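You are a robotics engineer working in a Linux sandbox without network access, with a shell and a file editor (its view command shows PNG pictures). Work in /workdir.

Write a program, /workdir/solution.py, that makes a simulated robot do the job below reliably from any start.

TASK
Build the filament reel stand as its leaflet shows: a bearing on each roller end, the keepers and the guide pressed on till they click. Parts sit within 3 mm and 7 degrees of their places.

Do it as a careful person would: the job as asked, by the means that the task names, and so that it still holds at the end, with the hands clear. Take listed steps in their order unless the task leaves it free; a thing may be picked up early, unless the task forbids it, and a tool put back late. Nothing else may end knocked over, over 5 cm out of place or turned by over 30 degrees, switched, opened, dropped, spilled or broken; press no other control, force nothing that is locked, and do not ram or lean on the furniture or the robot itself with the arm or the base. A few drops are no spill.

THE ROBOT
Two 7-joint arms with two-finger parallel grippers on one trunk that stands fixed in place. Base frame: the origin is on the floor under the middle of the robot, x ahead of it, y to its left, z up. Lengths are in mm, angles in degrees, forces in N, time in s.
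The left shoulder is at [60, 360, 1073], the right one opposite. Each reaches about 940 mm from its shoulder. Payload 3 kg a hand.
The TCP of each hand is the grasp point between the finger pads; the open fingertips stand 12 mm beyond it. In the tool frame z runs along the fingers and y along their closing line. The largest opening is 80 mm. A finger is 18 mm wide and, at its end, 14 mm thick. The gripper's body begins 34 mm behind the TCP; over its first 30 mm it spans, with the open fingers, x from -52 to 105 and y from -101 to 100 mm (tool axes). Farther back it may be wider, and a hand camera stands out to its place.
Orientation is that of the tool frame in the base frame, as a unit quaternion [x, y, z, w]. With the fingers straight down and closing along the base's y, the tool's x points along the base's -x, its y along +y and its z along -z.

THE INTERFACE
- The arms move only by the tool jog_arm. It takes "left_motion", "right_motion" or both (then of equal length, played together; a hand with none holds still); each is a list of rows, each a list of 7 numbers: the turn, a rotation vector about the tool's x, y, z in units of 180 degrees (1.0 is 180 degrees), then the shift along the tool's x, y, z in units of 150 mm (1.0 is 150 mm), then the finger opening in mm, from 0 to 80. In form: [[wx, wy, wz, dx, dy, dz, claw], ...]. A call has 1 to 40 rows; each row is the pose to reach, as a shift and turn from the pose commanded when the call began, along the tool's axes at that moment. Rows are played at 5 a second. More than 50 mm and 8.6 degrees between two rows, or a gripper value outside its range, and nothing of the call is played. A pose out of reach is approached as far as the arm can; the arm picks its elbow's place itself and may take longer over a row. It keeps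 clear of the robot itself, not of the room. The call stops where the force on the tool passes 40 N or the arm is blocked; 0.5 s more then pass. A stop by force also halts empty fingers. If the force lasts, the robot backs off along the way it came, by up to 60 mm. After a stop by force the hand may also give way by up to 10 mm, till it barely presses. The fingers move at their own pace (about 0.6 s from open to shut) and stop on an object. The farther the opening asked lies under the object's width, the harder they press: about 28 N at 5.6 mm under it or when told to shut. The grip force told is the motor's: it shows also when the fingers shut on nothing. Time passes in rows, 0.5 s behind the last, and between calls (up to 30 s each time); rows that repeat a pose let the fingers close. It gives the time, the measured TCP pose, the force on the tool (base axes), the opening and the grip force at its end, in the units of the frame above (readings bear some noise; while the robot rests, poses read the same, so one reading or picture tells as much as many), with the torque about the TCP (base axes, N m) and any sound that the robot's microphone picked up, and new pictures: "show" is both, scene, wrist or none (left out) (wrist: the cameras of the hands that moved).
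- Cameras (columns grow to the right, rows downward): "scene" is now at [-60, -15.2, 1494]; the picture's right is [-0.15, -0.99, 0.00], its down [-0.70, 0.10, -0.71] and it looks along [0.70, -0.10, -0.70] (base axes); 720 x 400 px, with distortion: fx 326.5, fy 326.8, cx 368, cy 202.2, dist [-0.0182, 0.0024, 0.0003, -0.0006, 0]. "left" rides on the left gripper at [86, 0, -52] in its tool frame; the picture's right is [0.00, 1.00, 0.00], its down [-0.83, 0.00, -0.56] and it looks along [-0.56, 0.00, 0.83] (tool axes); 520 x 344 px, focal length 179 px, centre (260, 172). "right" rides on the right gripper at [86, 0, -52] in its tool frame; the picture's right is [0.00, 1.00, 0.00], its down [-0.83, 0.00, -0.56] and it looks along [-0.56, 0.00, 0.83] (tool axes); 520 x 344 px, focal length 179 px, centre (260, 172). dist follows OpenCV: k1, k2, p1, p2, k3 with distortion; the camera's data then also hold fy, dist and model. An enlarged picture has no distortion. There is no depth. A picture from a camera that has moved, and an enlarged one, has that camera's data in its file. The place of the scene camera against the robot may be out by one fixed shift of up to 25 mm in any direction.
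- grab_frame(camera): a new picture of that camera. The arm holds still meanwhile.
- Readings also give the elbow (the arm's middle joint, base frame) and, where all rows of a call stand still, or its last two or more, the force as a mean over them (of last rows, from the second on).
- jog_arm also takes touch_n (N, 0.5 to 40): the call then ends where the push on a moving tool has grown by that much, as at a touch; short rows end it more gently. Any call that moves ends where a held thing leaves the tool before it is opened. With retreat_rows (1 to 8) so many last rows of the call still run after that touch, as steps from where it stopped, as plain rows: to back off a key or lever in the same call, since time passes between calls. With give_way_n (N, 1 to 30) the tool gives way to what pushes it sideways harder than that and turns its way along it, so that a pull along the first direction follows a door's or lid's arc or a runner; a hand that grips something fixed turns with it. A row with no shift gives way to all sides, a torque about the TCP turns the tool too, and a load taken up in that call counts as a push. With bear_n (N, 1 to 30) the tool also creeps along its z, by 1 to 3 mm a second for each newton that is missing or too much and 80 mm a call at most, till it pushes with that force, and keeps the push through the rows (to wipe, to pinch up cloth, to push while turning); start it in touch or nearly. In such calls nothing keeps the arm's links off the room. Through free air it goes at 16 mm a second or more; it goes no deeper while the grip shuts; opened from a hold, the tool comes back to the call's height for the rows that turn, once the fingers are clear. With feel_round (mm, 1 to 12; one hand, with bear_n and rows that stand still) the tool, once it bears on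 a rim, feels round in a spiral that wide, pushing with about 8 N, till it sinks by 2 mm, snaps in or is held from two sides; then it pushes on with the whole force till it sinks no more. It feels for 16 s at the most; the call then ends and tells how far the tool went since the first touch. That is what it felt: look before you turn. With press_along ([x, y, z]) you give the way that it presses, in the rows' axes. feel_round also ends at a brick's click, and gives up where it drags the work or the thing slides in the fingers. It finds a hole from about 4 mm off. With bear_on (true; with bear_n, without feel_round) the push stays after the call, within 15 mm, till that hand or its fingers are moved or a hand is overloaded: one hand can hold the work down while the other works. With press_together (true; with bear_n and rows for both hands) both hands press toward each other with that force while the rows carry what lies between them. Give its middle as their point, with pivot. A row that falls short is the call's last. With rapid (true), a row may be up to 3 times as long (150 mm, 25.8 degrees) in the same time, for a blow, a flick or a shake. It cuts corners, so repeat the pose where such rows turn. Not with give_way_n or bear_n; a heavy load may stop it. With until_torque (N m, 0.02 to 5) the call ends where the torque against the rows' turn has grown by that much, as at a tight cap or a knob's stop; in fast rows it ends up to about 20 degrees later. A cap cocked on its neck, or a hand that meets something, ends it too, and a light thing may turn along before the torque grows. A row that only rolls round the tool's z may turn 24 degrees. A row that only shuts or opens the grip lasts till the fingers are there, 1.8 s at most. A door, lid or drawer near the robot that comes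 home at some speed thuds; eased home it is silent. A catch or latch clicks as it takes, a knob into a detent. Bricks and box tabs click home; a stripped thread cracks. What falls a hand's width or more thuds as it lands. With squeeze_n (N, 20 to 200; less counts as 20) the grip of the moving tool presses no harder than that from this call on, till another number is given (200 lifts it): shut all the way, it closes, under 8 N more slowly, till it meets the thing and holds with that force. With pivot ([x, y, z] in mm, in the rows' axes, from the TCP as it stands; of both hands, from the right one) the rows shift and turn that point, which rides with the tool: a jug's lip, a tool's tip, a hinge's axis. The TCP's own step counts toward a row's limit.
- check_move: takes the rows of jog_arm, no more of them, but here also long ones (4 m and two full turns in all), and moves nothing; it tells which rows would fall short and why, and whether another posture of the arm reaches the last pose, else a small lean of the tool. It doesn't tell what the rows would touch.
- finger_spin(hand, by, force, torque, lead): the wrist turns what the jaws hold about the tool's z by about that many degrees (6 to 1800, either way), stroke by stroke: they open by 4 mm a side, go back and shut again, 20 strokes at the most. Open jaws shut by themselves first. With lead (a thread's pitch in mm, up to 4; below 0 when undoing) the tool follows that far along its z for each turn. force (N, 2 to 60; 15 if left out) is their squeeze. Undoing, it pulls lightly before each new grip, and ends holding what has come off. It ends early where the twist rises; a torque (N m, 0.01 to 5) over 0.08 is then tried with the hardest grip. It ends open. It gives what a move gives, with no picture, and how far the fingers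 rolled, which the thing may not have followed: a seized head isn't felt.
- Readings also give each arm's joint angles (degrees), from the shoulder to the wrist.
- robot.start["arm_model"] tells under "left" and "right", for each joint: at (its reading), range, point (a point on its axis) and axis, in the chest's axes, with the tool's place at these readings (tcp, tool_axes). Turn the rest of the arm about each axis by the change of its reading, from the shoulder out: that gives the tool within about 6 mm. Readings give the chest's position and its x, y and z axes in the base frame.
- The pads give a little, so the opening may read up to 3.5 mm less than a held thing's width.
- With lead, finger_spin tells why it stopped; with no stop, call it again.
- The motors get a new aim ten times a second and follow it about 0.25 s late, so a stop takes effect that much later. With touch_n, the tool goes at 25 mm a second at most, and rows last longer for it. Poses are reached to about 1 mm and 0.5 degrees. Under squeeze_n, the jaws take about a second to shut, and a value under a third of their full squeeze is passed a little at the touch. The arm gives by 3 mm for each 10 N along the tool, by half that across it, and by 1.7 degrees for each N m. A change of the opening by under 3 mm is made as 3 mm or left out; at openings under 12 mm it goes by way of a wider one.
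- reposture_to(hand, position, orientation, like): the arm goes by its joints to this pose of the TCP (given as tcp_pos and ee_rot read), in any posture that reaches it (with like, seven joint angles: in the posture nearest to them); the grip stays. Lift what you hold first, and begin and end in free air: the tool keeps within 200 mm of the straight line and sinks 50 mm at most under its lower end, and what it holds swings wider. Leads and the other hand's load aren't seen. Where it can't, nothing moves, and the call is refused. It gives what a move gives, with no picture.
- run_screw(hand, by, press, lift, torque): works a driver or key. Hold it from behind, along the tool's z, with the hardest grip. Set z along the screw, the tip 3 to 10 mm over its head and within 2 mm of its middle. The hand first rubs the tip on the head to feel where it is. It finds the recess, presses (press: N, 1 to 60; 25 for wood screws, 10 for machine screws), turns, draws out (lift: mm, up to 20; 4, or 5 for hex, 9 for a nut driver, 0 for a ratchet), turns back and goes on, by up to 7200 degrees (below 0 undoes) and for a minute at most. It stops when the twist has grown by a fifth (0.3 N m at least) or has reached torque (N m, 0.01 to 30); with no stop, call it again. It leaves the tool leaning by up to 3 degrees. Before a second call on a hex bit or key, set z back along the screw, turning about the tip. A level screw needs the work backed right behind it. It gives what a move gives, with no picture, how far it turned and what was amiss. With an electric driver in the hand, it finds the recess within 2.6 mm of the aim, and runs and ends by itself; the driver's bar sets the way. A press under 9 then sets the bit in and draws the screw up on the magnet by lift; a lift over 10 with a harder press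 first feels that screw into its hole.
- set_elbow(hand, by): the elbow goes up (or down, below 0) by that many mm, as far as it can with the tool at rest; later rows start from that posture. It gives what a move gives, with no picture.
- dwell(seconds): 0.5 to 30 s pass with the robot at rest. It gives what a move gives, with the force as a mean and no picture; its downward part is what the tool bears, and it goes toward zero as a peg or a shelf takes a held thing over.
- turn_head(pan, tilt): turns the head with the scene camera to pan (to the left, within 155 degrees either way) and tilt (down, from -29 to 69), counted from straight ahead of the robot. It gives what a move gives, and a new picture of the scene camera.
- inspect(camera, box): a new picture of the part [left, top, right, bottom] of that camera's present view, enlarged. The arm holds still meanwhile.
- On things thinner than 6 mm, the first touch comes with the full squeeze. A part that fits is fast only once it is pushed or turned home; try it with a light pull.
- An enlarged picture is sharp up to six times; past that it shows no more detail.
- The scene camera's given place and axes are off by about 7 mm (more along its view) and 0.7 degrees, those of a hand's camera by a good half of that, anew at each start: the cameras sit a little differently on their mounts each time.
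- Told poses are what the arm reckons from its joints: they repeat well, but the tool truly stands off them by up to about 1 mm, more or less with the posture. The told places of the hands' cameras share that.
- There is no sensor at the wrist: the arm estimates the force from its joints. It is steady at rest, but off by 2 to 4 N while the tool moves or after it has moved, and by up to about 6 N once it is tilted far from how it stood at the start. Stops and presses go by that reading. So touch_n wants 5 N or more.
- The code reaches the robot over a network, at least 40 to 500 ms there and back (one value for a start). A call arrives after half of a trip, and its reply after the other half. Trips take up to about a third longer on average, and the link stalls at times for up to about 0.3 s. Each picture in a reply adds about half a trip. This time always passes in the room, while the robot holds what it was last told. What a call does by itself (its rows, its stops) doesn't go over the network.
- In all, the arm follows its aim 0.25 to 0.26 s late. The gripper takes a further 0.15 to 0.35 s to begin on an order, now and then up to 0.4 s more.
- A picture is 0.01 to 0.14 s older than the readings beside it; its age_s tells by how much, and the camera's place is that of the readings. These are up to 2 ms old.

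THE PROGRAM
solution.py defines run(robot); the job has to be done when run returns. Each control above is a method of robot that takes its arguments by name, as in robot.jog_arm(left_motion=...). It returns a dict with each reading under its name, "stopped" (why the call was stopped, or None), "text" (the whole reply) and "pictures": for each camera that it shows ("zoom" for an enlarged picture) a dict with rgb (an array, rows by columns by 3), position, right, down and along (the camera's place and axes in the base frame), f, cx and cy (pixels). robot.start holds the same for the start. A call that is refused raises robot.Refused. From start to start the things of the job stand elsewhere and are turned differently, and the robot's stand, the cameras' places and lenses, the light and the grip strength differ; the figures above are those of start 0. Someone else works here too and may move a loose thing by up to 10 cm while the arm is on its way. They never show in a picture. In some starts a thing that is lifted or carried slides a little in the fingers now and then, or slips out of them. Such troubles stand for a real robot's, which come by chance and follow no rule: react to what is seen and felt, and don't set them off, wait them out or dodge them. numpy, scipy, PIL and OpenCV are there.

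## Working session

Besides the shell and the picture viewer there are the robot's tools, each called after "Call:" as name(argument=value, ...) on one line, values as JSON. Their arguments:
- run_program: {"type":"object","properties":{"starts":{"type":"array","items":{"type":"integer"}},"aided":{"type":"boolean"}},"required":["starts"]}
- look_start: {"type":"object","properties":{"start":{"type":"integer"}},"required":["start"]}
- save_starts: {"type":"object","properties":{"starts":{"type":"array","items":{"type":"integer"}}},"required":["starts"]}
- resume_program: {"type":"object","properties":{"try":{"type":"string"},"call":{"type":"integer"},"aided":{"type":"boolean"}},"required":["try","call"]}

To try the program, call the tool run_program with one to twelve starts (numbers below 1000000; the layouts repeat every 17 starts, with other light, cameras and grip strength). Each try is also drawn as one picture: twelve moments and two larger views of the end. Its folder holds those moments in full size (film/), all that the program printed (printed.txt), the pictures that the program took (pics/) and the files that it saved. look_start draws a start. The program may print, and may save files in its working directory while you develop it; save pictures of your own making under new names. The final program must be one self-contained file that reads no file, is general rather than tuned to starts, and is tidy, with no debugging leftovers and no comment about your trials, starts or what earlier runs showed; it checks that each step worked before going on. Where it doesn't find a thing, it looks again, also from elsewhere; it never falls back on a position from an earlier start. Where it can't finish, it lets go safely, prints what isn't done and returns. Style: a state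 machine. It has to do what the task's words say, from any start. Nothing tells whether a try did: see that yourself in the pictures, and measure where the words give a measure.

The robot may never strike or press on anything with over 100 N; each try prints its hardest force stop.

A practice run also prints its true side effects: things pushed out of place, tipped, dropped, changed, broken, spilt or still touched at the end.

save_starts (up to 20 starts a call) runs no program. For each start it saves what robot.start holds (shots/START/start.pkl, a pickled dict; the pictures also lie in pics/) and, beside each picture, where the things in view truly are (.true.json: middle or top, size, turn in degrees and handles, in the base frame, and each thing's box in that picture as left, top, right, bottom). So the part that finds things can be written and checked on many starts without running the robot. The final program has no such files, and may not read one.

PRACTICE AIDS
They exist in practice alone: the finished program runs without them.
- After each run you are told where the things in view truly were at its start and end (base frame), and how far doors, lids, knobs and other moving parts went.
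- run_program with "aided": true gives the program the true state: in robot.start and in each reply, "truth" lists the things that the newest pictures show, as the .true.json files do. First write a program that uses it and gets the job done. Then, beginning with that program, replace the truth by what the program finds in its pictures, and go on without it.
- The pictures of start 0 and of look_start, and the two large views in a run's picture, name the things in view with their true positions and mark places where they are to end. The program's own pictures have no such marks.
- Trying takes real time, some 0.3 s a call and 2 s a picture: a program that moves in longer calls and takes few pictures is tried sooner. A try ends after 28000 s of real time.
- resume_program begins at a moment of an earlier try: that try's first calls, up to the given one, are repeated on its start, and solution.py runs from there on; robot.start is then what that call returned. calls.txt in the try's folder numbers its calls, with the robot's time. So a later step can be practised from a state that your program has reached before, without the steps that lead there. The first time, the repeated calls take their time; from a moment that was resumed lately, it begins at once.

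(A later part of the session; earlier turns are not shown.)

```bash
cd /workdir && ls && wc -l src/*.py && ls runs | tail -8
```

```text
__pycache__
exp
pics
runs
shots
solution.py
src
start0
tools
view
  107 src/a_math.py
  177 src/b_shape.py
  191 src/c_parts.py
  235 src/d_view.py
   65 src/e_kin.py
  169 src/f_hand.py
  117 src/g_room.py
  189 src/h_find.py
  268 src/i_plan.py
  182 src/j_work.py
  170 src/k_main.py
 1870 total
018_start9
019_start9
020_start22
021_start8
022_start18
022_start20
022_start29
022_start32
```

```bash
cd /workdir && cat src/a_*.py src/b_*.py src/c_*.py
```

```text
"""Builds the filament reel stand: cheeks, rollers, bearings, keepers, post and guide."""

import functools
import itertools
from dataclasses import dataclass, field, replace

import cv2
import numpy as np
from scipy.spatial import cKDTree
from scipy.spatial.transform import Rotation


# ---------------------------------------------------------------- poses (4 x 4; mm and degrees)

def shift(x=0.0, y=0.0, z=0.0):
    pose = np.eye(4)
    pose[:3, 3] = x, y, z
    return pose


def turn(x=0.0, y=0.0, z=0.0):
    """The pose that turns by this rotation vector."""
    pose = np.eye(4)
    pose[:3, :3] = cv2.Rodrigues(np.radians([float(x), float(y), float(z)]))[0]
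    return pose


def inverse(pose):
    back = np.eye(4)
    back[:3, :3] = pose[:3, :3].T
    back[:3, 3] = -pose[:3, :3].T @ pose[:3, 3]
    return back


def apply(pose, points):
    return np.asarray(points, float) @ pose[:3, :3].T + pose[:3, 3]


def place_of(pose):
    return pose[:3, 3].copy()


def turn_of(pose):
    return Rotation.from_matrix(pose[:3, :3]).as_rotvec(degrees=True)


def heading(vector):
    return float(np.degrees(np.arctan2(vector[1], vector[0])))


def wrap(angle):
    return (angle + 180.0) % 360.0 - 180.0


def length(vector):
    return np.linalg.norm(vector, axis=-1)


def unit(vector):
    vector = np.asarray(vector, float)
    return vector / np.maximum(length(vector), 1e-12)[..., None]


def angle_between(a, b):
    return float(np.degrees(np.arccos(np.clip(unit(a) @ unit(b), -1.0, 1.0))))


def apart(a, b):
    """The distance and the angle between two poses."""
    return float(length(a[:3, 3] - b[:3, 3])), float(length(turn_of(inverse(a) @ b)))


def nudged(pose, step):
    """The pose shifted by step[:3] and turned about its own origin by step[3:], in outer axes."""
    moved = turn(*step[3:]) @ pose
    moved[:3, 3] = pose[:3, 3] + step[:3]
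    return moved


def step_between(a, b):
    """The step that nudges pose a into pose b."""
    return np.r_[b[:3, 3] - a[:3, 3], turn_of(b @ inverse(a))]


def between(a, b, share):
    return nudged(a, share * step_between(a, b))


def line(start, end, pace, spin=6.0):
    """The poses from start (left out) to end, in steps of at most this shift and turn."""
    distance, angle = apart(start, end)
    count = int(max(1, np.ceil(distance / pace), np.ceil(angle / spin)))
    return [between(start, end, (k + 1) / count) for k in range(count)]


def levelled(pose, z):
    return shift(*pose[:2, 3], z) @ turn(z=heading(pose[:3, 0]))


def pose_from(axes, place):
    pose = shift(*place)
    pose[:3, :3] = Rotation.from_matrix(np.transpose(axes)).as_matrix()
    return pose


UP = np.array([0.0, 0.0, 1.0])
DOWN = turn(y=180)


# ---------------------------------------------------------------- solid shapes

def loft(rings, caps=(True, True)):
    """The faces of a solid through these rings, which run anticlockwise seen from its last end."""
    rings = [np.asarray(ring, float) for ring in rings]
    faces = []
    for low, high in zip(rings, rings[1:]):
        faces += [[np.array([low[i - 1], low[i], high[i], high[i - 1]])] for i in range(len(low))]
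    return faces + [[rings[0][::-1]]] * caps[0] + [[rings[-1]]] * caps[1]


def level(outline, z):
    return np.c_[outline, np.full(len(outline), z)]


def rectangle(half_x, half_y, z):
    return level([(-half_x, -half_y), (half_x, -half_y), (half_x, half_y), (-half_x, half_y)], z)


def arc(x, y, radius, first, last, count):
    angles = np.radians(np.linspace(first, last, count))
    return list(zip(x + radius * np.cos(angles), y + radius * np.sin(angles)))


def lathe(profile, count=32, caps=(True, True)):
    return loft([level(arc(0, 0, r, 0, 360, count + 1)[:-1], z) for r, z in profile], caps)


def placed(pose, faces):
    return [[apply(pose, loop) for loop in face] for face in faces]


def block(x, y, z):
    outline = [(x[0], y[0]), (x[1], y[0]), (x[1], y[1]), (x[0], y[1])]
    return loft([level(outline, z[0]), level(outline, z[1])])


def slab(outline, y_from, y_to):
    """An anticlockwise outline in (x, z), drawn out along y."""
    return placed(turn(x=90), loft([level(outline, -y_to), level(outline, -y_from)]))


def plate(loops, z_from, z_to):
    """An anticlockwise outline followed by clockwise holes, drawn out along z."""
    faces = [[level(loop, z_to) for loop in loops], [level(loop[::-1], z_from) for loop in loops]]
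    for loop in loops:
        faces += loft([level(loop, z_from), level(loop, z_to)], (False, False))
    return faces


def box_corners(low, high):
    return np.array(list(itertools.product(*zip(low, high))), float)


def spaced_along(tails, heads, spans, spacing):
    """Evenly spaced points along segments of these spans, and the segments' directions."""
    ends = np.cumsum(spans)
    marks = np.arange(spacing / 2, spans.sum(), spacing)
    segment = np.minimum(np.searchsorted(ends, marks), len(ends) - 1)
    back = (ends[segment] - marks) / spans[segment]
    return heads[segment] - back[:, None] * (heads - tails)[segment], unit(heads - tails)[segment]


class Wires:
    """Bare edges, given as (tail, head) pairs, that hide nothing."""

    def __init__(self, segments):
        self.tails, self.heads = np.array(segments, float).transpose(1, 0, 2)

    def edge_points(self, eye, spacing):
        spans = length(unit(self.heads - eye) - unit(self.tails - eye))
        return spaced_along(self.tails, self.heads, spans, spacing)

    def hides(self, eye, points):
        return np.zeros(len(points), bool)


def circles(radii, z):
    rings = [level(arc(0, 0, radius, 0, 360, 49), z) for radius in radii]
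    return Wires([pair for ring in rings for pair in zip(ring, ring[1:])])


class Group:
    """Several (shape, pose) pairs taken as one rigid shape."""

    def __init__(self, members):
        self.members = [(shape, pose, inverse(pose)) for shape, pose in members]

    def edge_points(self, eye, spacing):
        points, ways = [], []
        for shape, pose, back in self.members:
            own_points, own_ways = shape.edge_points(apply(back, eye), spacing)
            points.append(apply(pose, own_points))
            ways.append(own_ways @ pose[:3, :3].T)
        return np.vstack(points), np.vstack(ways)

    def hides(self, eye, points):
        return np.any([shape.hides(apply(back, eye), apply(back, points))
                       for shape, _, back in self.members], 0)


class Shape:
    """Flat faces (each a list of loops), with the edges that a camera can see of them."""

    def __init__(self, faces):
        self.faces = faces
        self.normals = unit([np.cross(f[0], np.roll(f[0], -1, 0)).sum(0) for f in faces])
        self.offsets = np.array([n @ f[0].mean(0) for n, f in zip(self.normals, faces)])
        self.tails = np.vstack([loop for f in faces for loop in f])
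        self.heads = np.vstack([np.roll(loop, -1, 0) for f in faces for loop in f])
        self.owner = np.concatenate([[i] * len(loop) for i, f in enumerate(faces) for loop in f])
        waiting, pairs = {}, []
        for i, (tail, head) in enumerate(zip(self.tails.round(3), self.heads.round(3))):
            twin = waiting.pop((tuple(head), tuple(tail)), None)
            if twin is None:
                waiting[tuple(tail), tuple(head)] = i
            else:
                pairs.append((i, twin))
        pairs = np.array(pairs)
        self.edges, self.sides = pairs[:, 0], self.owner[pairs]
        bend = (self.normals[self.sides[:, 0]] * self.normals[self.sides[:, 1]]).sum(1)
        self.sharp = bend < np.cos(np.radians(40))
        self.low, self.high = self.tails.min(0), self.tails.max(0)
        self.middle, self.corners = (self.low + self.high) / 2, box_corners(self.low, self.high)
        self.vertices = np.unique(self.tails.round(2), axis=0)

    def cloud(self):
        """Points a few millimetres apart on all edges and on the upper side."""
        points = spaced_along(self.tails, self.heads, length(self.heads - self.tails), 2.0)[0]
        grid = np.mgrid[self.low[0]:self.high[0]:7, self.low[1]:self.high[1]:7].reshape(2, -1).T
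        points = np.vstack([self.vertices, points, self.hits(900 * UP, level(grid, self.middle[2]))])
        return points[np.unique(points // 4, axis=0, return_index=True)[1]]

    def skin(self):
        """A few dozen points spread over the faces."""
        dice = np.random.default_rng(0)
        points = [self.hits(eye, dice.uniform(self.low, self.high, (60, 3)))
                  for eye in rectangle(500, 500, 900)]
        return dice.permutation(np.vstack(points))[:48]

    def hits(self, eye, points):
        shares = self.ray_shares(eye, points)
        return eye + (points - eye)[shares < np.inf] * shares[shares < np.inf, None]

    def edge_points(self, eye, spacing):
        """Points on the edges that face the eye, this many radians apart, and their directions."""
        front = (self.normals @ eye > self.offsets)[self.sides]
        edges = self.edges[(front[:, 0] != front[:, 1]) | (self.sharp & front[:, 0])]
        tails, heads = self.tails[edges], self.heads[edges]
        return spaced_along(tails, heads, length(unit(heads - eye) - unit(tails - eye)), spacing)

    def hides(self, eye, points):
        """Which of the points lie behind a face, seen from the eye."""
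        return self.ray_shares(eye, points) < 1 - 0.4 / length(points - eye)

    def ray_shares(self, eye, points):
        """At what share of the way from the eye to each point its ray meets the shape."""
        height = self.normals @ eye - self.offsets
        sides = np.flatnonzero(height[self.owner] > 0)
        faces, firsts, owner = np.unique(self.owner[sides], return_index=True, return_inverse=True)
        rays = (points - eye).astype(np.float32)
        if not len(sides):
            return np.full(len(rays), np.inf)
        tails, heads = self.tails[sides] - eye, self.heads[sides] - eye
        with np.errstate(divide="ignore", invalid="ignore"):
            share = (-height[faces] / (rays @ self.normals[faces].T)).astype(np.float32)
            across = unit(np.cross(self.normals[faces], (0.31, 0.53, 0.79)))
            hit = (share * (rays @ across.T.astype(np.float32)))[:, owner]
            rises = hit >= (tails * across[owner]).sum(1).astype(np.float32)
            spans = rises != (hit >= (heads * across[owner]).sum(1).astype(np.float32))
            beside = (rays @ np.cross(tails, heads).T.astype(np.float32) > 0) == rises
            inside = np.logical_xor.reduceat(spans & beside, firsts, axis=1) & (share > 0)
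        return np.where(inside, share, np.inf).min(1)


# ---------------------------------------------------------------- the parts of the kit

TABLE = 740.0
WORKPLACE = np.array([670.0, -110.0, TABLE])


def base_shape():
    """On its feet, the middle of the plate at the origin, the socket's tab toward +x."""
    def rounded(x, y, radius, quarters):
        signs = [(-1, -1), (1, -1), (1, 1), (-1, 1)]
        return [point for q in quarters
                for point in arc(signs[q][0] * (x - radius), signs[q][1] * (y - radius), radius,
                                 180 + 90 * q, 270 + 90 * q, 5)]

    def well(x, y, top):
        return loft([rectangle(x + wider, y + wider, z) for wider, z in
                     [(3.4, 7.9), (3.4, top), (1.3, top), (0, top - 3), (0, 7.92)]])

    outline = (rounded(88.1, 62.1, 6, (0, 1)) + [(88.1, -19)] + rounded(122, 19, 6, (1, 2))
               + [(88.1, 19)] + rounded(88.1, 62.1, 6, (2, 3)))
    faces = plate([outline, rounded(62.1, 24, 10, range(4))[::-1]], 2.3, 7.9)
    for y in (-48, 48):
        faces += placed(shift(y=y), well(80.5, 6.27, 17))
    return Shape(faces + placed(shift(106), well(7.36, 7.36, 22)))


def cheek_shape():
    """Upright, with the bearing pockets toward +y."""
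    def outline(half_width, height):
        points = [(-80, 0.1), (80, 0.1), (80, 39.9)]
        for x in (55, -55):
            points += [(x + half_width + 1.9, 39.9), (x + half_width, 36.9)]
            points += arc(x, height, half_width / np.cos(np.radians(15)), -15, -165, 6)
            points += [(x - half_width, 36.9), (x - half_width - 1.9, 39.9)]
        return points + [(-80, 39.9)]

    faces = slab(outline(6.27, 25.9), -5.95, -2.46) + slab(outline(11.26, 25.6), -2.45, 5.95)
    for x in (-22, 22):
        faces += placed(shift(x), lathe([(2.97, 39.9), (2.97, 45.75), (2, 47)], 16))
    return Shape(faces)


def roller_shape():
    half = [(14.05, 37), (17, 39.1), (17, 41.05), (5.7, 41.05), (5.7, 46.4), (3.9, 46.4),
            (3.9, 52.5), (2.75, 54)]
    return Shape(lathe([(radius, -z) for radius, z in half[::-1]] + half, 24))


def bearing_shape():
    half = [(10.9, 3.4), (9.5, 3.4), (9.5, 3.2), (6.15, 3.2), (6.15, 3.4), (4.15, 3.4)]
    lower = [(radius, -z) for radius, z in half[::-1]]
    return Shape(lathe(lower + half + lower[:1], 32, (False, False)))


def keeper_shape():
    """The underside between its holes at the origin, the tabs toward +y."""
    holes = [arc(x, 0, 3.28, 360, 0, 17)[:-1] for x in (-22, 22)]
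    faces = plate([[(-80, -6), (80, -6), (80, 9.27), (-80, 9.27)], *holes], 0, 8.5)
    for x in (-55, 55):
        faces += block((x - 12.1, x + 12.1), (6.4, 9.27), (-7.1, -0.01))
    return Shape(faces)


def post_shape():
    return Shape(loft([rectangle(half, half, z) for half, z in
                       [(7, 0), (7, 45.9), (4.05, 45.9), (4.05, 51.2), (3.1, 54)]]))


def guide_shape():
    """Upright, with the eyelet along x."""
    body = placed(turn(z=90), slab([(-9, 0), (9, 0)] + arc(0, 18.8, 9, 0, 180, 13), -9, 9))
    return Shape(body + placed(shift(z=19.2) @ turn(y=90), lathe([(3.55, -9.9), (3.55, 9.9)], 16)))


def roller_board_shape():
    faces = block((-130, 130), (-68, 68), (0, 8))
    for x, y in itertools.product((-105, -50), (-32, 32)):
        faces += placed(shift(x, y), lathe([(7, 8), (7, 18), (3.7, 18), (3.7, 24)], 12))
    for x, y in itertools.product((37, 87), (-35, 35)):
        faces += block((x - 4, x + 4), (y - 20, y + 20), (8, 24))
    return Shape(faces)


def keeper_board_shape():
    faces = block((-88, 88), (-42, 42), (0, 8))
    for x, y in itertools.product((-36, 36), (-24, 24)):
        faces += block((x - 5, x + 5), (y - 6, y + 6), (8, 20.5))
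    return Shape(faces)


@dataclass(eq=False)
class Grasp:
    """The tool's pose in a part's frame. Not every grasp that moves a part can also seat it."""
    pose: np.ndarray
    width: float
    cost: float
    seats: bool = True
    by_corner: bool = False


def grasp_fan(frame, width, tilts, cost=0.0, steepest=50):
    """Grasps at the frame's origin that close along its y and lean about it, away from its z."""
    return [Grasp(frame @ DOWN @ turn(y=tilt), width, cost + abs(tilt) / 30, abs(tilt) <= steepest)
            for tilt in tilts]


@dataclass(eq=False)
class Kind:
    """A sort of part.

    twins: the turns that leave it looking the same; rests: the turns in which it can lie, the
    usual one first; tips: the ways in which closing fingers may tip it; perch: the height of its
    origin on its board; entry: how deep it goes home; press: the force that this takes.
    """
    name: str
    shape: Shape
    colour: str = ""
    twins: list = field(default_factory=lambda: [turn()])
    rests: list = field(default_factory=lambda: [turn()])
    tips: list = field(default_factory=lambda: [turn()])
    grasps: list = field(default_factory=list)
    perch: float = 0.0
    entry: float = 0.0
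    press: float = 0.0
    clicks: bool = False

    @property
    def is_round(self):
        return len(self.twins) > 4

    def lying(self, rest, floor=TABLE):
        return shift(z=floor - apply(rest, self.shape.vertices)[:, 2].min()) @ rest


HALF_TURNS = [turn(), turn(z=180)]
ALL_ROUND = [turn(z=z) @ turn(x=x) for x in (0, 180) for z in range(0, 360, 15)]
ON_SIDES = [turn(x=90), turn(x=-90)]
LEANS = (0, 10, -10, 20, -20, 30, -30, 40, 50)
ALL_LEANS = LEANS + (-40, 60, -60, 75, -75, 90, -90, 120, -120, 135, -135)
PAD_CORNER = np.array([-8.5, 0.0, 11.3])
CORNER_BITE = 2.4
SEAL = circles([9.47, 6.13], 3.3)
PIN_TIP = circles([2.75], 3.6)

BASE = Kind("base", base_shape(), "plain")
CHEEK = Kind("cheek", cheek_shape(), "blue", rests=[turn(), *ON_SIDES], entry=9, press=10)
ROLLER = Kind("roller", roller_shape(), "plain", ALL_ROUND, [turn(y=90)], perch=30, entry=30)
BEARING = Kind("bearing", bearing_shape(), "plain", ALL_ROUND, [turn(), turn(y=90)], perch=21.5)
KEEPER = Kind("keeper", keeper_shape(), "orange", perch=20.5, entry=7.1, press=30, clicks=True,
              rests=[turn(), turn(x=30), *ON_SIDES, turn(x=180)])
POST = Kind("post", post_shape(), "blue", [turn(z=z) for z in range(0, 360, 90)],
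            [turn(), turn(y=90)], entry=14, press=10)
GUIDE = Kind("guide", guide_shape(), "orange", HALF_TURNS, [turn(), turn(x=90), turn(y=87)],
             entry=8, press=26, clicks=True)
ROLLER_BOARD = Kind("roller board", roller_board_shape())
KEEPER_BOARD = Kind("keeper board", keeper_board_shape())

CHEEK.tips += [shift(z=35) @ turn(x=x) @ shift(z=-35) for x in (10, -10, 17, -17, 24, -24)]
POST.tips = GUIDE.tips = [turn(z=z) for z in (0, 20, -20)]
for half_turn in HALF_TURNS:
    for along in (0, -34, 34):
        CHEEK.grasps += grasp_fan(shift(along, 0, 35) @ half_turn, 12, LEANS, abs(along) / 20)
    KEEPER.grasps += grasp_fan(shift(0, 1.6, 12) @ half_turn, 15.3, LEANS)
ROLLER.grasps += grasp_fan(turn(y=-90) @ shift(z=3), 28, LEANS)
POST.grasps += grasp_fan(shift(z=41), 14, ALL_LEANS, steepest=60)
GUIDE.grasps += grasp_fan(shift(z=14), 18, ALL_LEANS, steepest=60)
GUIDE.grasps += grasp_fan(shift(z=14) @ turn(z=90), 18.5, ALL_LEANS, 1.5, steepest=60)
BEARING.grasps += grasp_fan(shift(z=10), 22, LEANS[:5], steepest=-1)
BEARING.grasps += [Grasp(shift(z=3.5 - CORNER_BITE) @ DOWN @ turn(y=tilt) @ shift(*-PAD_CORNER),
                         22, abs(tilt - 55) / 5, by_corner=True) for tilt in (55, 50, 60)]

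# The leaflet's steps: a kind of part, and its places in the base's frame.
STEPS = [
    (CHEEK, [side @ shift(0, 48, 8) for side in HALF_TURNS]),
    (ROLLER, [shift(x, 0, 33.6) @ turn(z=90) @ turn(y=90) for x in (-55, 55)]),
    (BEARING, [side @ shift(x, 50.4, 33.6) @ turn(z=90) @ turn(y=90)
               for side in HALF_TURNS for x in (-55, 55)]),
    (KEEPER, [side @ shift(0, 48, 48) for side in HALF_TURNS]),
    (POST, [shift(106, 0, 8)]),
    (GUIDE, [shift(106, 0, 54)]),
]
COUNTS = {BASE: 1, **{kind: len(seats) for kind, seats in STEPS}}

# Where the boards carry their parts.
PERCHES = {
    ROLLER_BOARD: {BEARING: [(x, y) for x in (-105, -50) for y in (-32, 32)],
                   ROLLER: [(62, -35), (62, 35)]},
    KEEPER_BOARD: {KEEPER: [(0, -24), (0, 24)]},
}
```

```bash
cd /workdir && cat src/d_*.py src/e_*.py src/f_*.py
```

```text
# ---------------------------------------------------------------- fitting shapes to pictures

def find_edges(rgb):
    """The places (to a fraction of a pixel) and the normals of a picture's edges."""
    smooth = cv2.GaussianBlur(rgb.astype(np.float32), (0, 0), 1.0)
    gx, gy = cv2.Scharr(smooth, -1, 1, 0) / 32, cv2.Scharr(smooth, -1, 0, 1) / 32
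    xx, xy, yy = (gx * gx).mean(2), (gx * gy).mean(2), (gy * gy).mean(2)
    slope = np.sqrt((xx + yy) / 2 + np.hypot((xx - yy) / 2, xy))
    angle = 0.5 * np.arctan2(2 * xy, xx - yy)
    normal = np.dstack([np.cos(angle), np.sin(angle)])
    grid = np.dstack(np.meshgrid(*map(np.arange, slope.shape[::-1]))).astype(np.float32)
    ahead, behind = (cv2.remap(slope, grid + way * normal, None, cv2.INTER_LINEAR)
                     for way in (1, -1))
    contrast = slope / np.sqrt(smooth.mean(2) + 40)
    peak = (slope > ahead) & (slope >= behind) & (contrast > max(0.08, 2.6 * np.median(contrast)))
    peak[:2] = peak[-2:] = peak[:, :2] = peak[:, -2:] = False
    offset = 0.5 * (behind - ahead)[peak] / (behind - 2 * slope + ahead - 1e-6)[peak]
    return grid[peak] + offset[:, None] * normal[peak], normal[peak]


def grown(mask, margin):
    """The mask grown by so many pixels, or shrunk where the margin is below zero."""
    disc = cv2.getStructuringElement(cv2.MORPH_ELLIPSE, (2 * abs(int(margin)) + 1,) * 2)
    return (cv2.dilate if margin > 0 else cv2.erode)(mask.astype(np.uint8), disc) > 0


def blobs(mask, least):
    """The connected patches of a mask that have at least so many pixels, the largest first."""
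    _, labels, stats, _ = cv2.connectedComponentsWithStats(mask.astype(np.uint8))
    return [labels == i for i in np.argsort(-stats[:, 4]) if i and stats[i, 4] >= least]


def edge_keys(spots, normals):
    """Coordinates in which edges are close only where they also run the same way."""
    x, y = normals.T
    return np.c_[spots, 4 * (x * x - y * y), 8 * x * y]


def sectors(normals):
    return np.arctan2(normals[:, 1], normals[:, 0]) * 8 / np.pi % 8


class View:
    """A picture with its camera's pose, and the (shape, pose) pairs that may hide things in it."""

    def __init__(self, picture, pose, covers=()):
        self.rgb, self.pose, self.covers = picture["rgb"], pose, list(covers)
        self.eye, self.focal = place_of(pose), picture["f"]
        self.centre = np.array([picture["cx"], picture["cy"]]) - 0.5
        self.size = np.array(self.rgb.shape[1::-1])
        self.grid = np.dstack(np.meshgrid(*map(np.arange, self.size)))
        logs = np.log(cv2.GaussianBlur(self.rgb.astype(np.float32), (0, 0), 0.8) + 6)
        self.tints = logs[..., [0, 2]] - logs[..., [1]]
        spots, normals = find_edges(self.rgb)
        self.spots, self.normals = np.vstack([spots, (0, 0)]), np.vstack([normals, (1, 0)])
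        self.tree = cKDTree(edge_keys(self.spots, self.normals))
        self.gaps = np.array([self.gap_map(sector) for sector in range(8)])

    def gap_map(self, sector):
        """For each pixel, the distance to the next edge that runs this way."""
        alike = np.abs((sectors(self.normals) - sector + 4) % 8 - 4) < 1
        free = np.ones(self.rgb.shape[:2], np.uint8)
        free[tuple(self.spots[alike].round().astype(int).T[::-1])] = 0
        return cv2.distanceTransform(free, cv2.DIST_L2, 3)

    def pixels(self, points):
        local = apply(inverse(self.pose), points)
        return self.centre + self.focal * local[..., :2] / np.maximum(local[..., 2:], 1.0)

    def rays(self, pixels):
        flat = (np.asarray(pixels, float) - self.centre) / self.focal
        return np.concatenate([flat, np.ones_like(flat[..., :1])], -1) @ self.pose[:3, :3].T

    def on_level(self, pixels, z):
        rays = self.rays(pixels)
        return self.eye + rays * (z - self.eye[2]) / np.minimum(rays[..., 2:], -1e-3)

    def frames(self, points):
        pixels = self.pixels(points)
        return ((pixels > 2) & (pixels < self.size - 3)).all(-1)

    def shows(self, points, covers=()):
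        """Which of the points are in the picture and not hidden."""
        seen = self.frames(points)
        for shape, pose in [*covers, *self.covers]:
            back = inverse(pose)
            seen[seen] = ~shape.hides(apply(back, self.eye), apply(back, points[seen]))
        return seen

    def silhouette(self, solids, margin=0):
        """The pixels that these (shape, pose) pairs cover, grown by a margin."""
        mask = np.zeros(self.rgb.shape[:2], np.uint8)
        for shape, pose in solids:
            pixels = (8 * self.pixels(apply(pose, shape.tails))).astype(np.int32)
            for face in shape.faces:
                *loops, pixels = np.split(pixels, np.cumsum([len(loop) for loop in face]))
                cv2.fillPoly(mask, loops, 1, shift=3)
        return grown(mask, margin)

    def painted(self, colour, wood):
        """The pixels of a colour, judged against the wood's tint. Plain is white, grey or black."""
        red, blue = np.moveaxis(self.tints - wood, -1, 0)
        cool = 0.87 * blue - 0.5 * red
        return {"orange": red > 0.2, "blue": cool > 0.52, "plain": np.abs(cool - 0.35) < 0.17,
                "wood": (red < 0.2) & (cool < 0.18)}[colour]

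    def read(self, image, points):
        """The values of an image of this view's size where these points lie."""
        pixels = np.clip(self.pixels(points) + 0.5, 0, self.size - 1).astype(int)
        return image[pixels[..., 1], pixels[..., 0]]


class Outline:
    """The edge points of a shape that a view should show, in the shape's own frame."""

    def __init__(self, view, shape, pose, covers, count):
        self.view = view
        points, ways = shape.edge_points(apply(inverse(pose), view.eye), 2.5 / view.focal)
        inside = np.flatnonzero(view.frames(apply(pose, points)))
        tried = inside[::max(1, len(inside) // (2 * count))]
        seen = tried[view.shows(apply(pose, points[tried]), [(shape, pose), *covers])]
        self.pixel_length = 2.5 * len(seen) * len(inside) / max(1, len(tried))
        self.points, self.ways = points[seen], ways[seen]
        self.sectors = sectors(self.drawn(pose)[1]).round().astype(int) % 8
        self.weights = np.bincount(self.sectors, minlength=8)[self.sectors] ** -0.5
        self.weights /= max(self.weights.sum(), 1e-9)

    def drawn(self, pose):
        pixels = self.view.pixels(apply(pose, self.points))
        run = unit(self.view.pixels(apply(pose, self.points + 0.1 * self.ways)) - pixels)
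        return pixels, run[:, ::-1] * (-1, 1)

    def misfits(self, poses, reach):
        """For many poses at once, how far the outline lies from edges: 0 on them, 1 beyond reach."""
        view = self.view
        local = (inverse(view.pose) @ poses)[:, :3].astype(np.float32)
        local = local @ np.c_[self.points, np.ones(len(self.points))].T.astype(np.float32)
        scale = np.float32(view.focal) / np.maximum(local[:, 2], 1)
        column, row = (np.clip(local[:, i] * scale + np.float32(view.centre[i] + 0.5),
                               0, view.size[i] - 1).astype(np.int32) for i in (0, 1))
        return np.minimum(view.gaps[self.sectors, row, column], reach) @ self.weights / reach

    def matched(self, pose, frame):
        """Each point's signed distance to its edge, and how a step in the frame changes that."""
        view = self.view
        pixels, normals = self.drawn(pose)
        nearest = view.tree.query(edge_keys(pixels, normals))[1]
        offsets = view.spots[nearest] - pixels
        gaps = (offsets * normals).sum(1)
        astray = (np.abs((view.normals[nearest] * normals).sum(1)) < 0.9)
        gaps[astray | (length(offsets) > 1.3 * np.abs(gaps) + 1.5)] = 1e3
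        points = apply(pose, self.points)
        depth = np.maximum((points - view.eye) @ view.pose[:3, 2], 1.0)
        pull = np.c_[normals * view.focal, -(normals * (pixels - view.centre)).sum(1)]
        pull = pull / depth[:, None] @ view.pose[:3, :3].T @ frame[:3, :3]
        return gaps, np.c_[pull, np.radians(np.cross(apply(inverse(frame), points), pull))]


class Fit:
    """Seeks a rigid thing near a guess, in one or more (view, shape) sights.

    The spread gives the guess's doubt as shifts along and turns about the axes of the frame.
    The score is the share of the outline that was found as edges.
    """

    def __init__(self, sights, guess, spread, frame=None, covers=(), effort=12000):
        self.guess, self.spread = guess, np.array(spread, float)
        self.frame = shift(*place_of(guess)) if frame is None else frame
        self.pose, self.score, self.merit, self.stray = guess, 0.0, 0.0, 0.0
        if not self.trace(sights, covers, 70):
            return
        starts, reach = self.search(effort)
        steps = [self.refine(start, np.geomspace(1.5 * reach, 2, 7)) for start in starts]
        step = max(steps, key=lambda step: self.support(step) - self.penalty(step))
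        self.pose = self.posed(step)
        if self.trace(sights, covers, 350):
            step = self.refine(step, (3, 2.5, 2, 2, 2))
            self.pose, self.score = self.posed(step), self.support(step)
            self.merit, self.stray = self.score - self.penalty(step), length(step / self.spread)

    def trace(self, sights, covers, count):
        outlines = [Outline(view, shape, self.pose, covers, count) for view, shape in sights]
        self.outlines = [outline for outline in outlines if outline.pixel_length > 30]
        self.pixel_length = sum(outline.pixel_length for outline in self.outlines)
        return bool(self.outlines)

    def posed(self, steps):
        moves = np.broadcast_to(np.eye(4), steps.shape[:-1] + (4, 4)).copy()
        moves[..., :3, :3] = Rotation.from_rotvec(steps[..., 3:], degrees=True).as_matrix()
        moves[..., :3, 3] = steps[..., :3]
        return self.frame @ moves @ inverse(self.frame) @ self.guess

    def penalty(self, steps):
        return 0.004 * length(steps / self.spread) ** 2

    def matched(self, step):
        pose, frame = self.posed(step), self.frame @ shift(*step[:3])
        gaps, rates = zip(*[outline.matched(pose, frame) for outline in self.outlines])
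        weights = np.concatenate([outline.weights for outline in self.outlines])
        return np.concatenate(gaps), np.vstack(rates) * self.spread, weights / weights.sum()

    def search(self, effort):
        """The most promising steps on a grid over the whole spread, and the grid's width."""
        _, rates, weights = self.matched(np.zeros(6))
        _, sways, ways = np.linalg.svd(rates * np.sqrt(weights)[:, None], full_matrices=False)
        pitch = 1.5
        while np.prod(2 * np.round(2.7 * sways / pitch) + 1) > 2 * effort:
            pitch *= 1.1
        ticks = [np.arange(-n, n + 1) for n in np.round(2.7 * sways / pitch)]
        cells = np.stack(np.meshgrid(*ticks), -1).reshape(-1, 6)
        cells = cells[length(cells * pitch / (sways + 1e-9)) < 3.4]
        steps = cells * pitch / (sways + 1e-9) @ ways * self.spread
        reach, poses = max(3.0, 1.6 * pitch), self.posed(steps)
        costs = np.mean([outline.misfits(poses, reach) for outline in self.outlines], 0)
        costs += self.penalty(steps)
        starts = []
        while len(starts) < 3 + effort // 2000 and costs.min() < np.inf:
            best = costs.argmin()
            starts.append(steps[best])
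            costs[length(cells - cells[best]) < 1.8] = np.inf
        return starts, reach

    def refine(self, step, gates):
        for gate in gates:
            gaps, rates, weights = self.matched(step)
            weights = weights * np.maximum(1 - (gaps / gate) ** 2, 0) ** 2 * 250 / gate ** 2
            pull = rates.T @ (weights * gaps) - step / self.spread
            step = step + np.linalg.solve(rates.T * weights @ rates + np.eye(6), pull) * self.spread
        return step

    def support(self, step):
        gaps, _, weights = self.matched(step)
        return float(np.maximum(1 - (gaps / 2) ** 2, 0) @ weights)


# ---------------------------------------------------------------- the arm's kinematics

class Chain:
    """The joints of one arm, as robot.start tells them."""

    EASY = np.array([0.0, 30.0, 0.0, 100.0, 0.0, 55.0, -45.0])

    def __init__(self, model, chest):
        self.at = np.array(model["at"], float)
        self.low, self.high = np.array(model["range"], float).T
        self.points = apply(chest, model["point"])
        self.axes = unit(model["axis"]) @ chest[:3, :3].T
        tool = shift(*model["tcp"])
        tool[:3, :3] = Rotation.from_matrix(np.array(model["tool_axes"]).T).as_matrix()
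        self.tool = chest @ tool
        self.shoulder = self.points[0]

    def forward(self, joints):
        """The tool's pose, and a point and the axis of each joint."""
        rotation, offset = np.eye(3), np.zeros(3)
        points, axes = np.empty((7, 3)), np.empty((7, 3))
        for i, angle in enumerate(np.radians(joints - self.at)):
            points[i], axes[i] = rotation @ self.points[i] + offset, rotation @ self.axes[i]
            rotation = rotation @ cv2.Rodrigues(self.axes[i] * angle)[0]
            offset = points[i] - rotation @ self.points[i]
        pose = shift(*offset)
        pose[:3, :3] = rotation
        return pose @ self.tool, points, axes

    def follow(self, target, joints, free=slice(None), rounds=25):
        """The joints nearest to these that reach the target, or None."""
        joints = np.array(joints, float)
        for _ in range(rounds):
            pose, points, axes = self.forward(joints)
            spin = cv2.Rodrigues(target[:3, :3] @ pose[:3, :3].T)[0].ravel()
            error = np.r_[(target[:3, 3] - pose[:3, 3]) / 300, spin]
            if length(error) < 5e-4:
                return joints
            rates = np.c_[np.cross(axes, pose[:3, 3] - points) / 300, axes][free]
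            step = rates @ np.linalg.solve(rates.T @ rates + 4e-4 * np.eye(6), error)
            joints[free] += np.degrees(step) / max(1.0, np.abs(step).max() / 0.5)
        return None

    def solve(self, target, swivel=0.0):
        """An elbow-up posture that reaches the target with the third joint at swivel, or None."""
        flange = apply(target, (0, 0, -207)) - self.shoulder
        along = flange @ target[:3, 2]
        if np.hypot(np.sqrt(flange @ flange - along ** 2) - 88, along) > 722:
            return None
        joints = self.EASY.copy()
        joints[0], joints[2] = heading(flange) * self.axes[0, 2] - swivel / 2, swivel
        pose, _, axes = self.forward(joints)
        joints[6] += wrap(heading(target[:3, 1]) - heading(pose[:3, 1])) * np.sign(axes[6, 2])
        joints = self.follow(target, joints, [0, 1, 3, 4, 5, 6])
        if joints is not None:
            joints[6] = self.EASY[6] + wrap(joints[6] - self.EASY[6])
        return joints

    def slack(self, joints):
        """The degrees left to the nearest joint limit, or to the stretched elbow."""
        if joints is None:
            return -1.0
        return float(min((joints - self.low).min(), (self.high - joints).min(), joints[3] - 43))


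# ---------------------------------------------------------------- one hand with its camera

class Setback(Exception):
    """Something did not go as planned."""


PALM = [((-22, -103, -55), (22, 103, -34)), ((-28, -103, -160), (28, 103, -55)),
        ((-45, -45, -160), (45, 45, -100)), ((-53, -20, -86), (-22, 20, -37)),
        ((28, -13, -92), (100, 13, -70)), ((79, -14, -75), (106, 14, -47))]
FINGER = [((-8.8, 0, -6), (8.8, 15, 12)), ((-10, 8, -16), (10, 22, -6)),
          ((-11, 13, -34), (11, 28, -16))]
FINGER_EDGES = np.array([
    [(7.52, 2, 10.5), (7.52, 11, 10.6)], [(8.69, 9.39, 8), (8.7, 9.37, -4.9)],
    [(8.6, 14.27, 8), (8.55, 14.38, -4.5)], [(8.71, 0.6, -5.52), (8.71, 7.5, -5.52)],
    [(-8.7, 1.5, -5.6), (-8.7, 7, -5.6)], [(8.65, 15.52, -5.61), (9.89, 23.65, -19.72)],
    [(-9.21, 8.22, -6.34), (-9.99, 13.32, -15.14)], [(8, 7.98, -5.94), (-8, 7.98, -5.94)],
    [(8.78, 8.3, -6.46), (9.98, 16.23, -20.32)]])


def both_fingers(pairs, opening):
    """Pairs of points on one finger, as they lie on both fingers at this opening."""
    one = np.array(pairs, float) + (0, opening / 2, 0)
    return np.vstack([one, one * (1, -1, 1)])


def finger_boxes(opening):
    return np.sort(both_fingers(FINGER, opening), axis=1)


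def camera_pose(picture):
    return pose_from([picture["right"], picture["down"], picture["along"]], picture["position"])


@dataclass
class Load:
    """A thing in the fingers; hold is its pose in the tool's frame."""
    thing: "Thing"
    grasp: Grasp
    hold: np.ndarray


class Hand:
    """Moves one arm. aim is where the tool is sent, pose is where it is measured."""

    def __init__(self, robot, side):
        start = robot.start
        self.robot, self.side = robot, side
        self.chain = Chain(start["arm_model"][side],
                           pose_from(start["chest axes"], start["chest position"]))
        self.load = None
        self.clicked = self.calibrated = False
        self.offset, self.sightings = np.zeros(3), 0
        self.read(start)
        self.aim, self.opening = self.pose, min(self.width, 80.0)
        picture = start["pictures"][side]
        self.mount = self.told_mount = inverse(self.pose) @ camera_pose(picture)
        self.lens = View(picture, np.eye(4))

    def read(self, reply):
        def own(name):
            return reply[f"{self.side}_{name}"]

        axes = Rotation.from_quat(own("ee_rot")).as_matrix().T
        self.measure(pose_from(axes, own("tcp_pos") + self.offset))
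        self.joints, self.width = np.array(own("joint angles")), own("opening")
        self.stopped, self.sighted = reply.get("stopped"), False
        self.clicked |= any(text.startswith("heard") and ("snap" in text or "click" in text)
                            for text in reply.get("text", "").splitlines())

    def measure(self, pose):
        self.pose = pose
        if self.load:
            self.load.thing.pose = pose @ self.load.hold

    def play(self, poses, **options):
        """Goes through these poses; tells whether a touch ended the move."""
        for first in range(0, len(poses), 40):
            batch = poses[first:first + 40]
            moves = inverse(self.aim) @ np.array(batch)
            rows = [np.r_[turn_of(move) / 180, place_of(move) / 150, self.opening].tolist()
                    for move in moves]
            self.read(self.robot.jog_arm(**{f"{self.side}_motion": rows}, **options))
            self.arrive(batch[-1], may_stop=bool(options))
            if self.stopped:
                return True
        return False

    def arrive(self, target, may_stop=False):
        self.aim = self.pose if self.stopped else target
        if self.load and self.width < self.load.grasp.width - 3.5:
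            self.load.thing.lost, name, self.load = True, self.load.thing.kind.name, None
            raise Setback(f"the {name} left the {self.side} hand")
        if self.stopped and not may_stop:
            raise Setback(self.stopped)

    def go(self, target, pace=25.0, **options):
        return self.play(line(self.aim, target, pace), **options)

    def through(self, *stops, pace=25.0):
        self.play([pose for a, b in zip([self.aim, *stops], stops) if max(apart(a, b)) > 0.01
                   for pose in line(a, b, pace)])

    def back_off(self, offset, pace):
        """Leaves a contact, after which the aim has to be measured anew."""
        self.go(shift(*offset) @ self.aim, pace)
        self.aim, self.sightings = self.pose, 0

    def press(self, force):
        self.aim = self.pose
        self.play([self.aim] * 6, bear_n=force, give_way_n=4,
                  press_along=(-UP @ self.pose[:3, :3]).tolist())
        self.aim = self.pose

    def grip(self, opening):
        if opening > self.width:
            self.load = None
        if opening != self.opening:
            self.opening = float(opening)
            self.play([self.aim])

    def swing(self, target, joints):
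        self.read(self.robot.reposture_to(
            hand=self.side, position=(place_of(target) - self.offset).tolist(),
            orientation=Rotation.from_matrix(target[:3, :3]).as_quat().tolist(),
            like=joints.tolist()))
        self.sightings = 0
        self.arrive(target)

    def look(self, points, margin=6.0):
        """An enlarged view of these points, with a margin in pixels of the whole picture."""
        eye, whole = self.pose @ self.mount, self.lens.size
        pixels = np.clip(self.lens.pixels(apply(inverse(eye), points)), 0, whole)
        share = np.clip(((np.ptp(pixels, axis=0) + 2 * margin) / whole).max(), 1 / 6, 1)
        corner = (pixels.min(0) + pixels.max(0) - share * whole) / 2
        corner = np.clip(corner, 0, (1 - share) * whole)
        return self.picture(corner, corner + share * whole)

    def overview(self):
        return self.picture((0, 0), self.lens.size)

    def picture(self, corner, far_corner):
        """Takes a view. Its camera's place tells the tool's pose better than the readings do."""
        box = np.r_[corner, far_corner].round().astype(int).tolist()
        picture = self.robot.inspect(camera=self.side, box=box)["pictures"]["zoom"]
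        pose = camera_pose(picture) @ inverse(self.told_mount)
        if not self.sighted:
            self.sighted, self.sightings = True, min(self.sightings + 1, 5)
            self.offset = self.offset + (place_of(pose) - place_of(self.pose)) / self.sightings
            self.aim = shift(*(place_of(pose) - place_of(self.aim)) / self.sightings) @ self.aim
        self.measure(pose)
        boxes = [*finger_boxes(self.width + 1) + [(-0.7, 0, -0.7), (0.7, 0, 0)],
                 ((-24, -103, -50), (24, 103, -33))]
        gripper = Shape([face for low, high in boxes for face in block(*zip(low, high))])
        return View(picture, pose @ self.mount, [(gripper, pose)])

    def calibrate(self):
        """Finds where the camera really sits, from how it sees the open fingers."""
        self.grip(80)
        sights = []
        for edges in np.split(both_fingers(FINGER_EDGES, self.width), 2):
            view = self.look(apply(self.pose, edges[:5].reshape(-1, 3)), margin=22)
            view.pose, view.eye, view.covers = self.mount, place_of(self.mount), []
            sights.append((view, Wires(edges)))
        fit = Fit(sights, np.eye(4), (4.5, 4.5, 4.5, 0.5, 0.5, 0.5), effort=30000)
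        note("calibrate", fit)
        if fit.score > 0.65:
            self.mount, self.calibrated = inverse(fit.pose) @ self.mount, True
```

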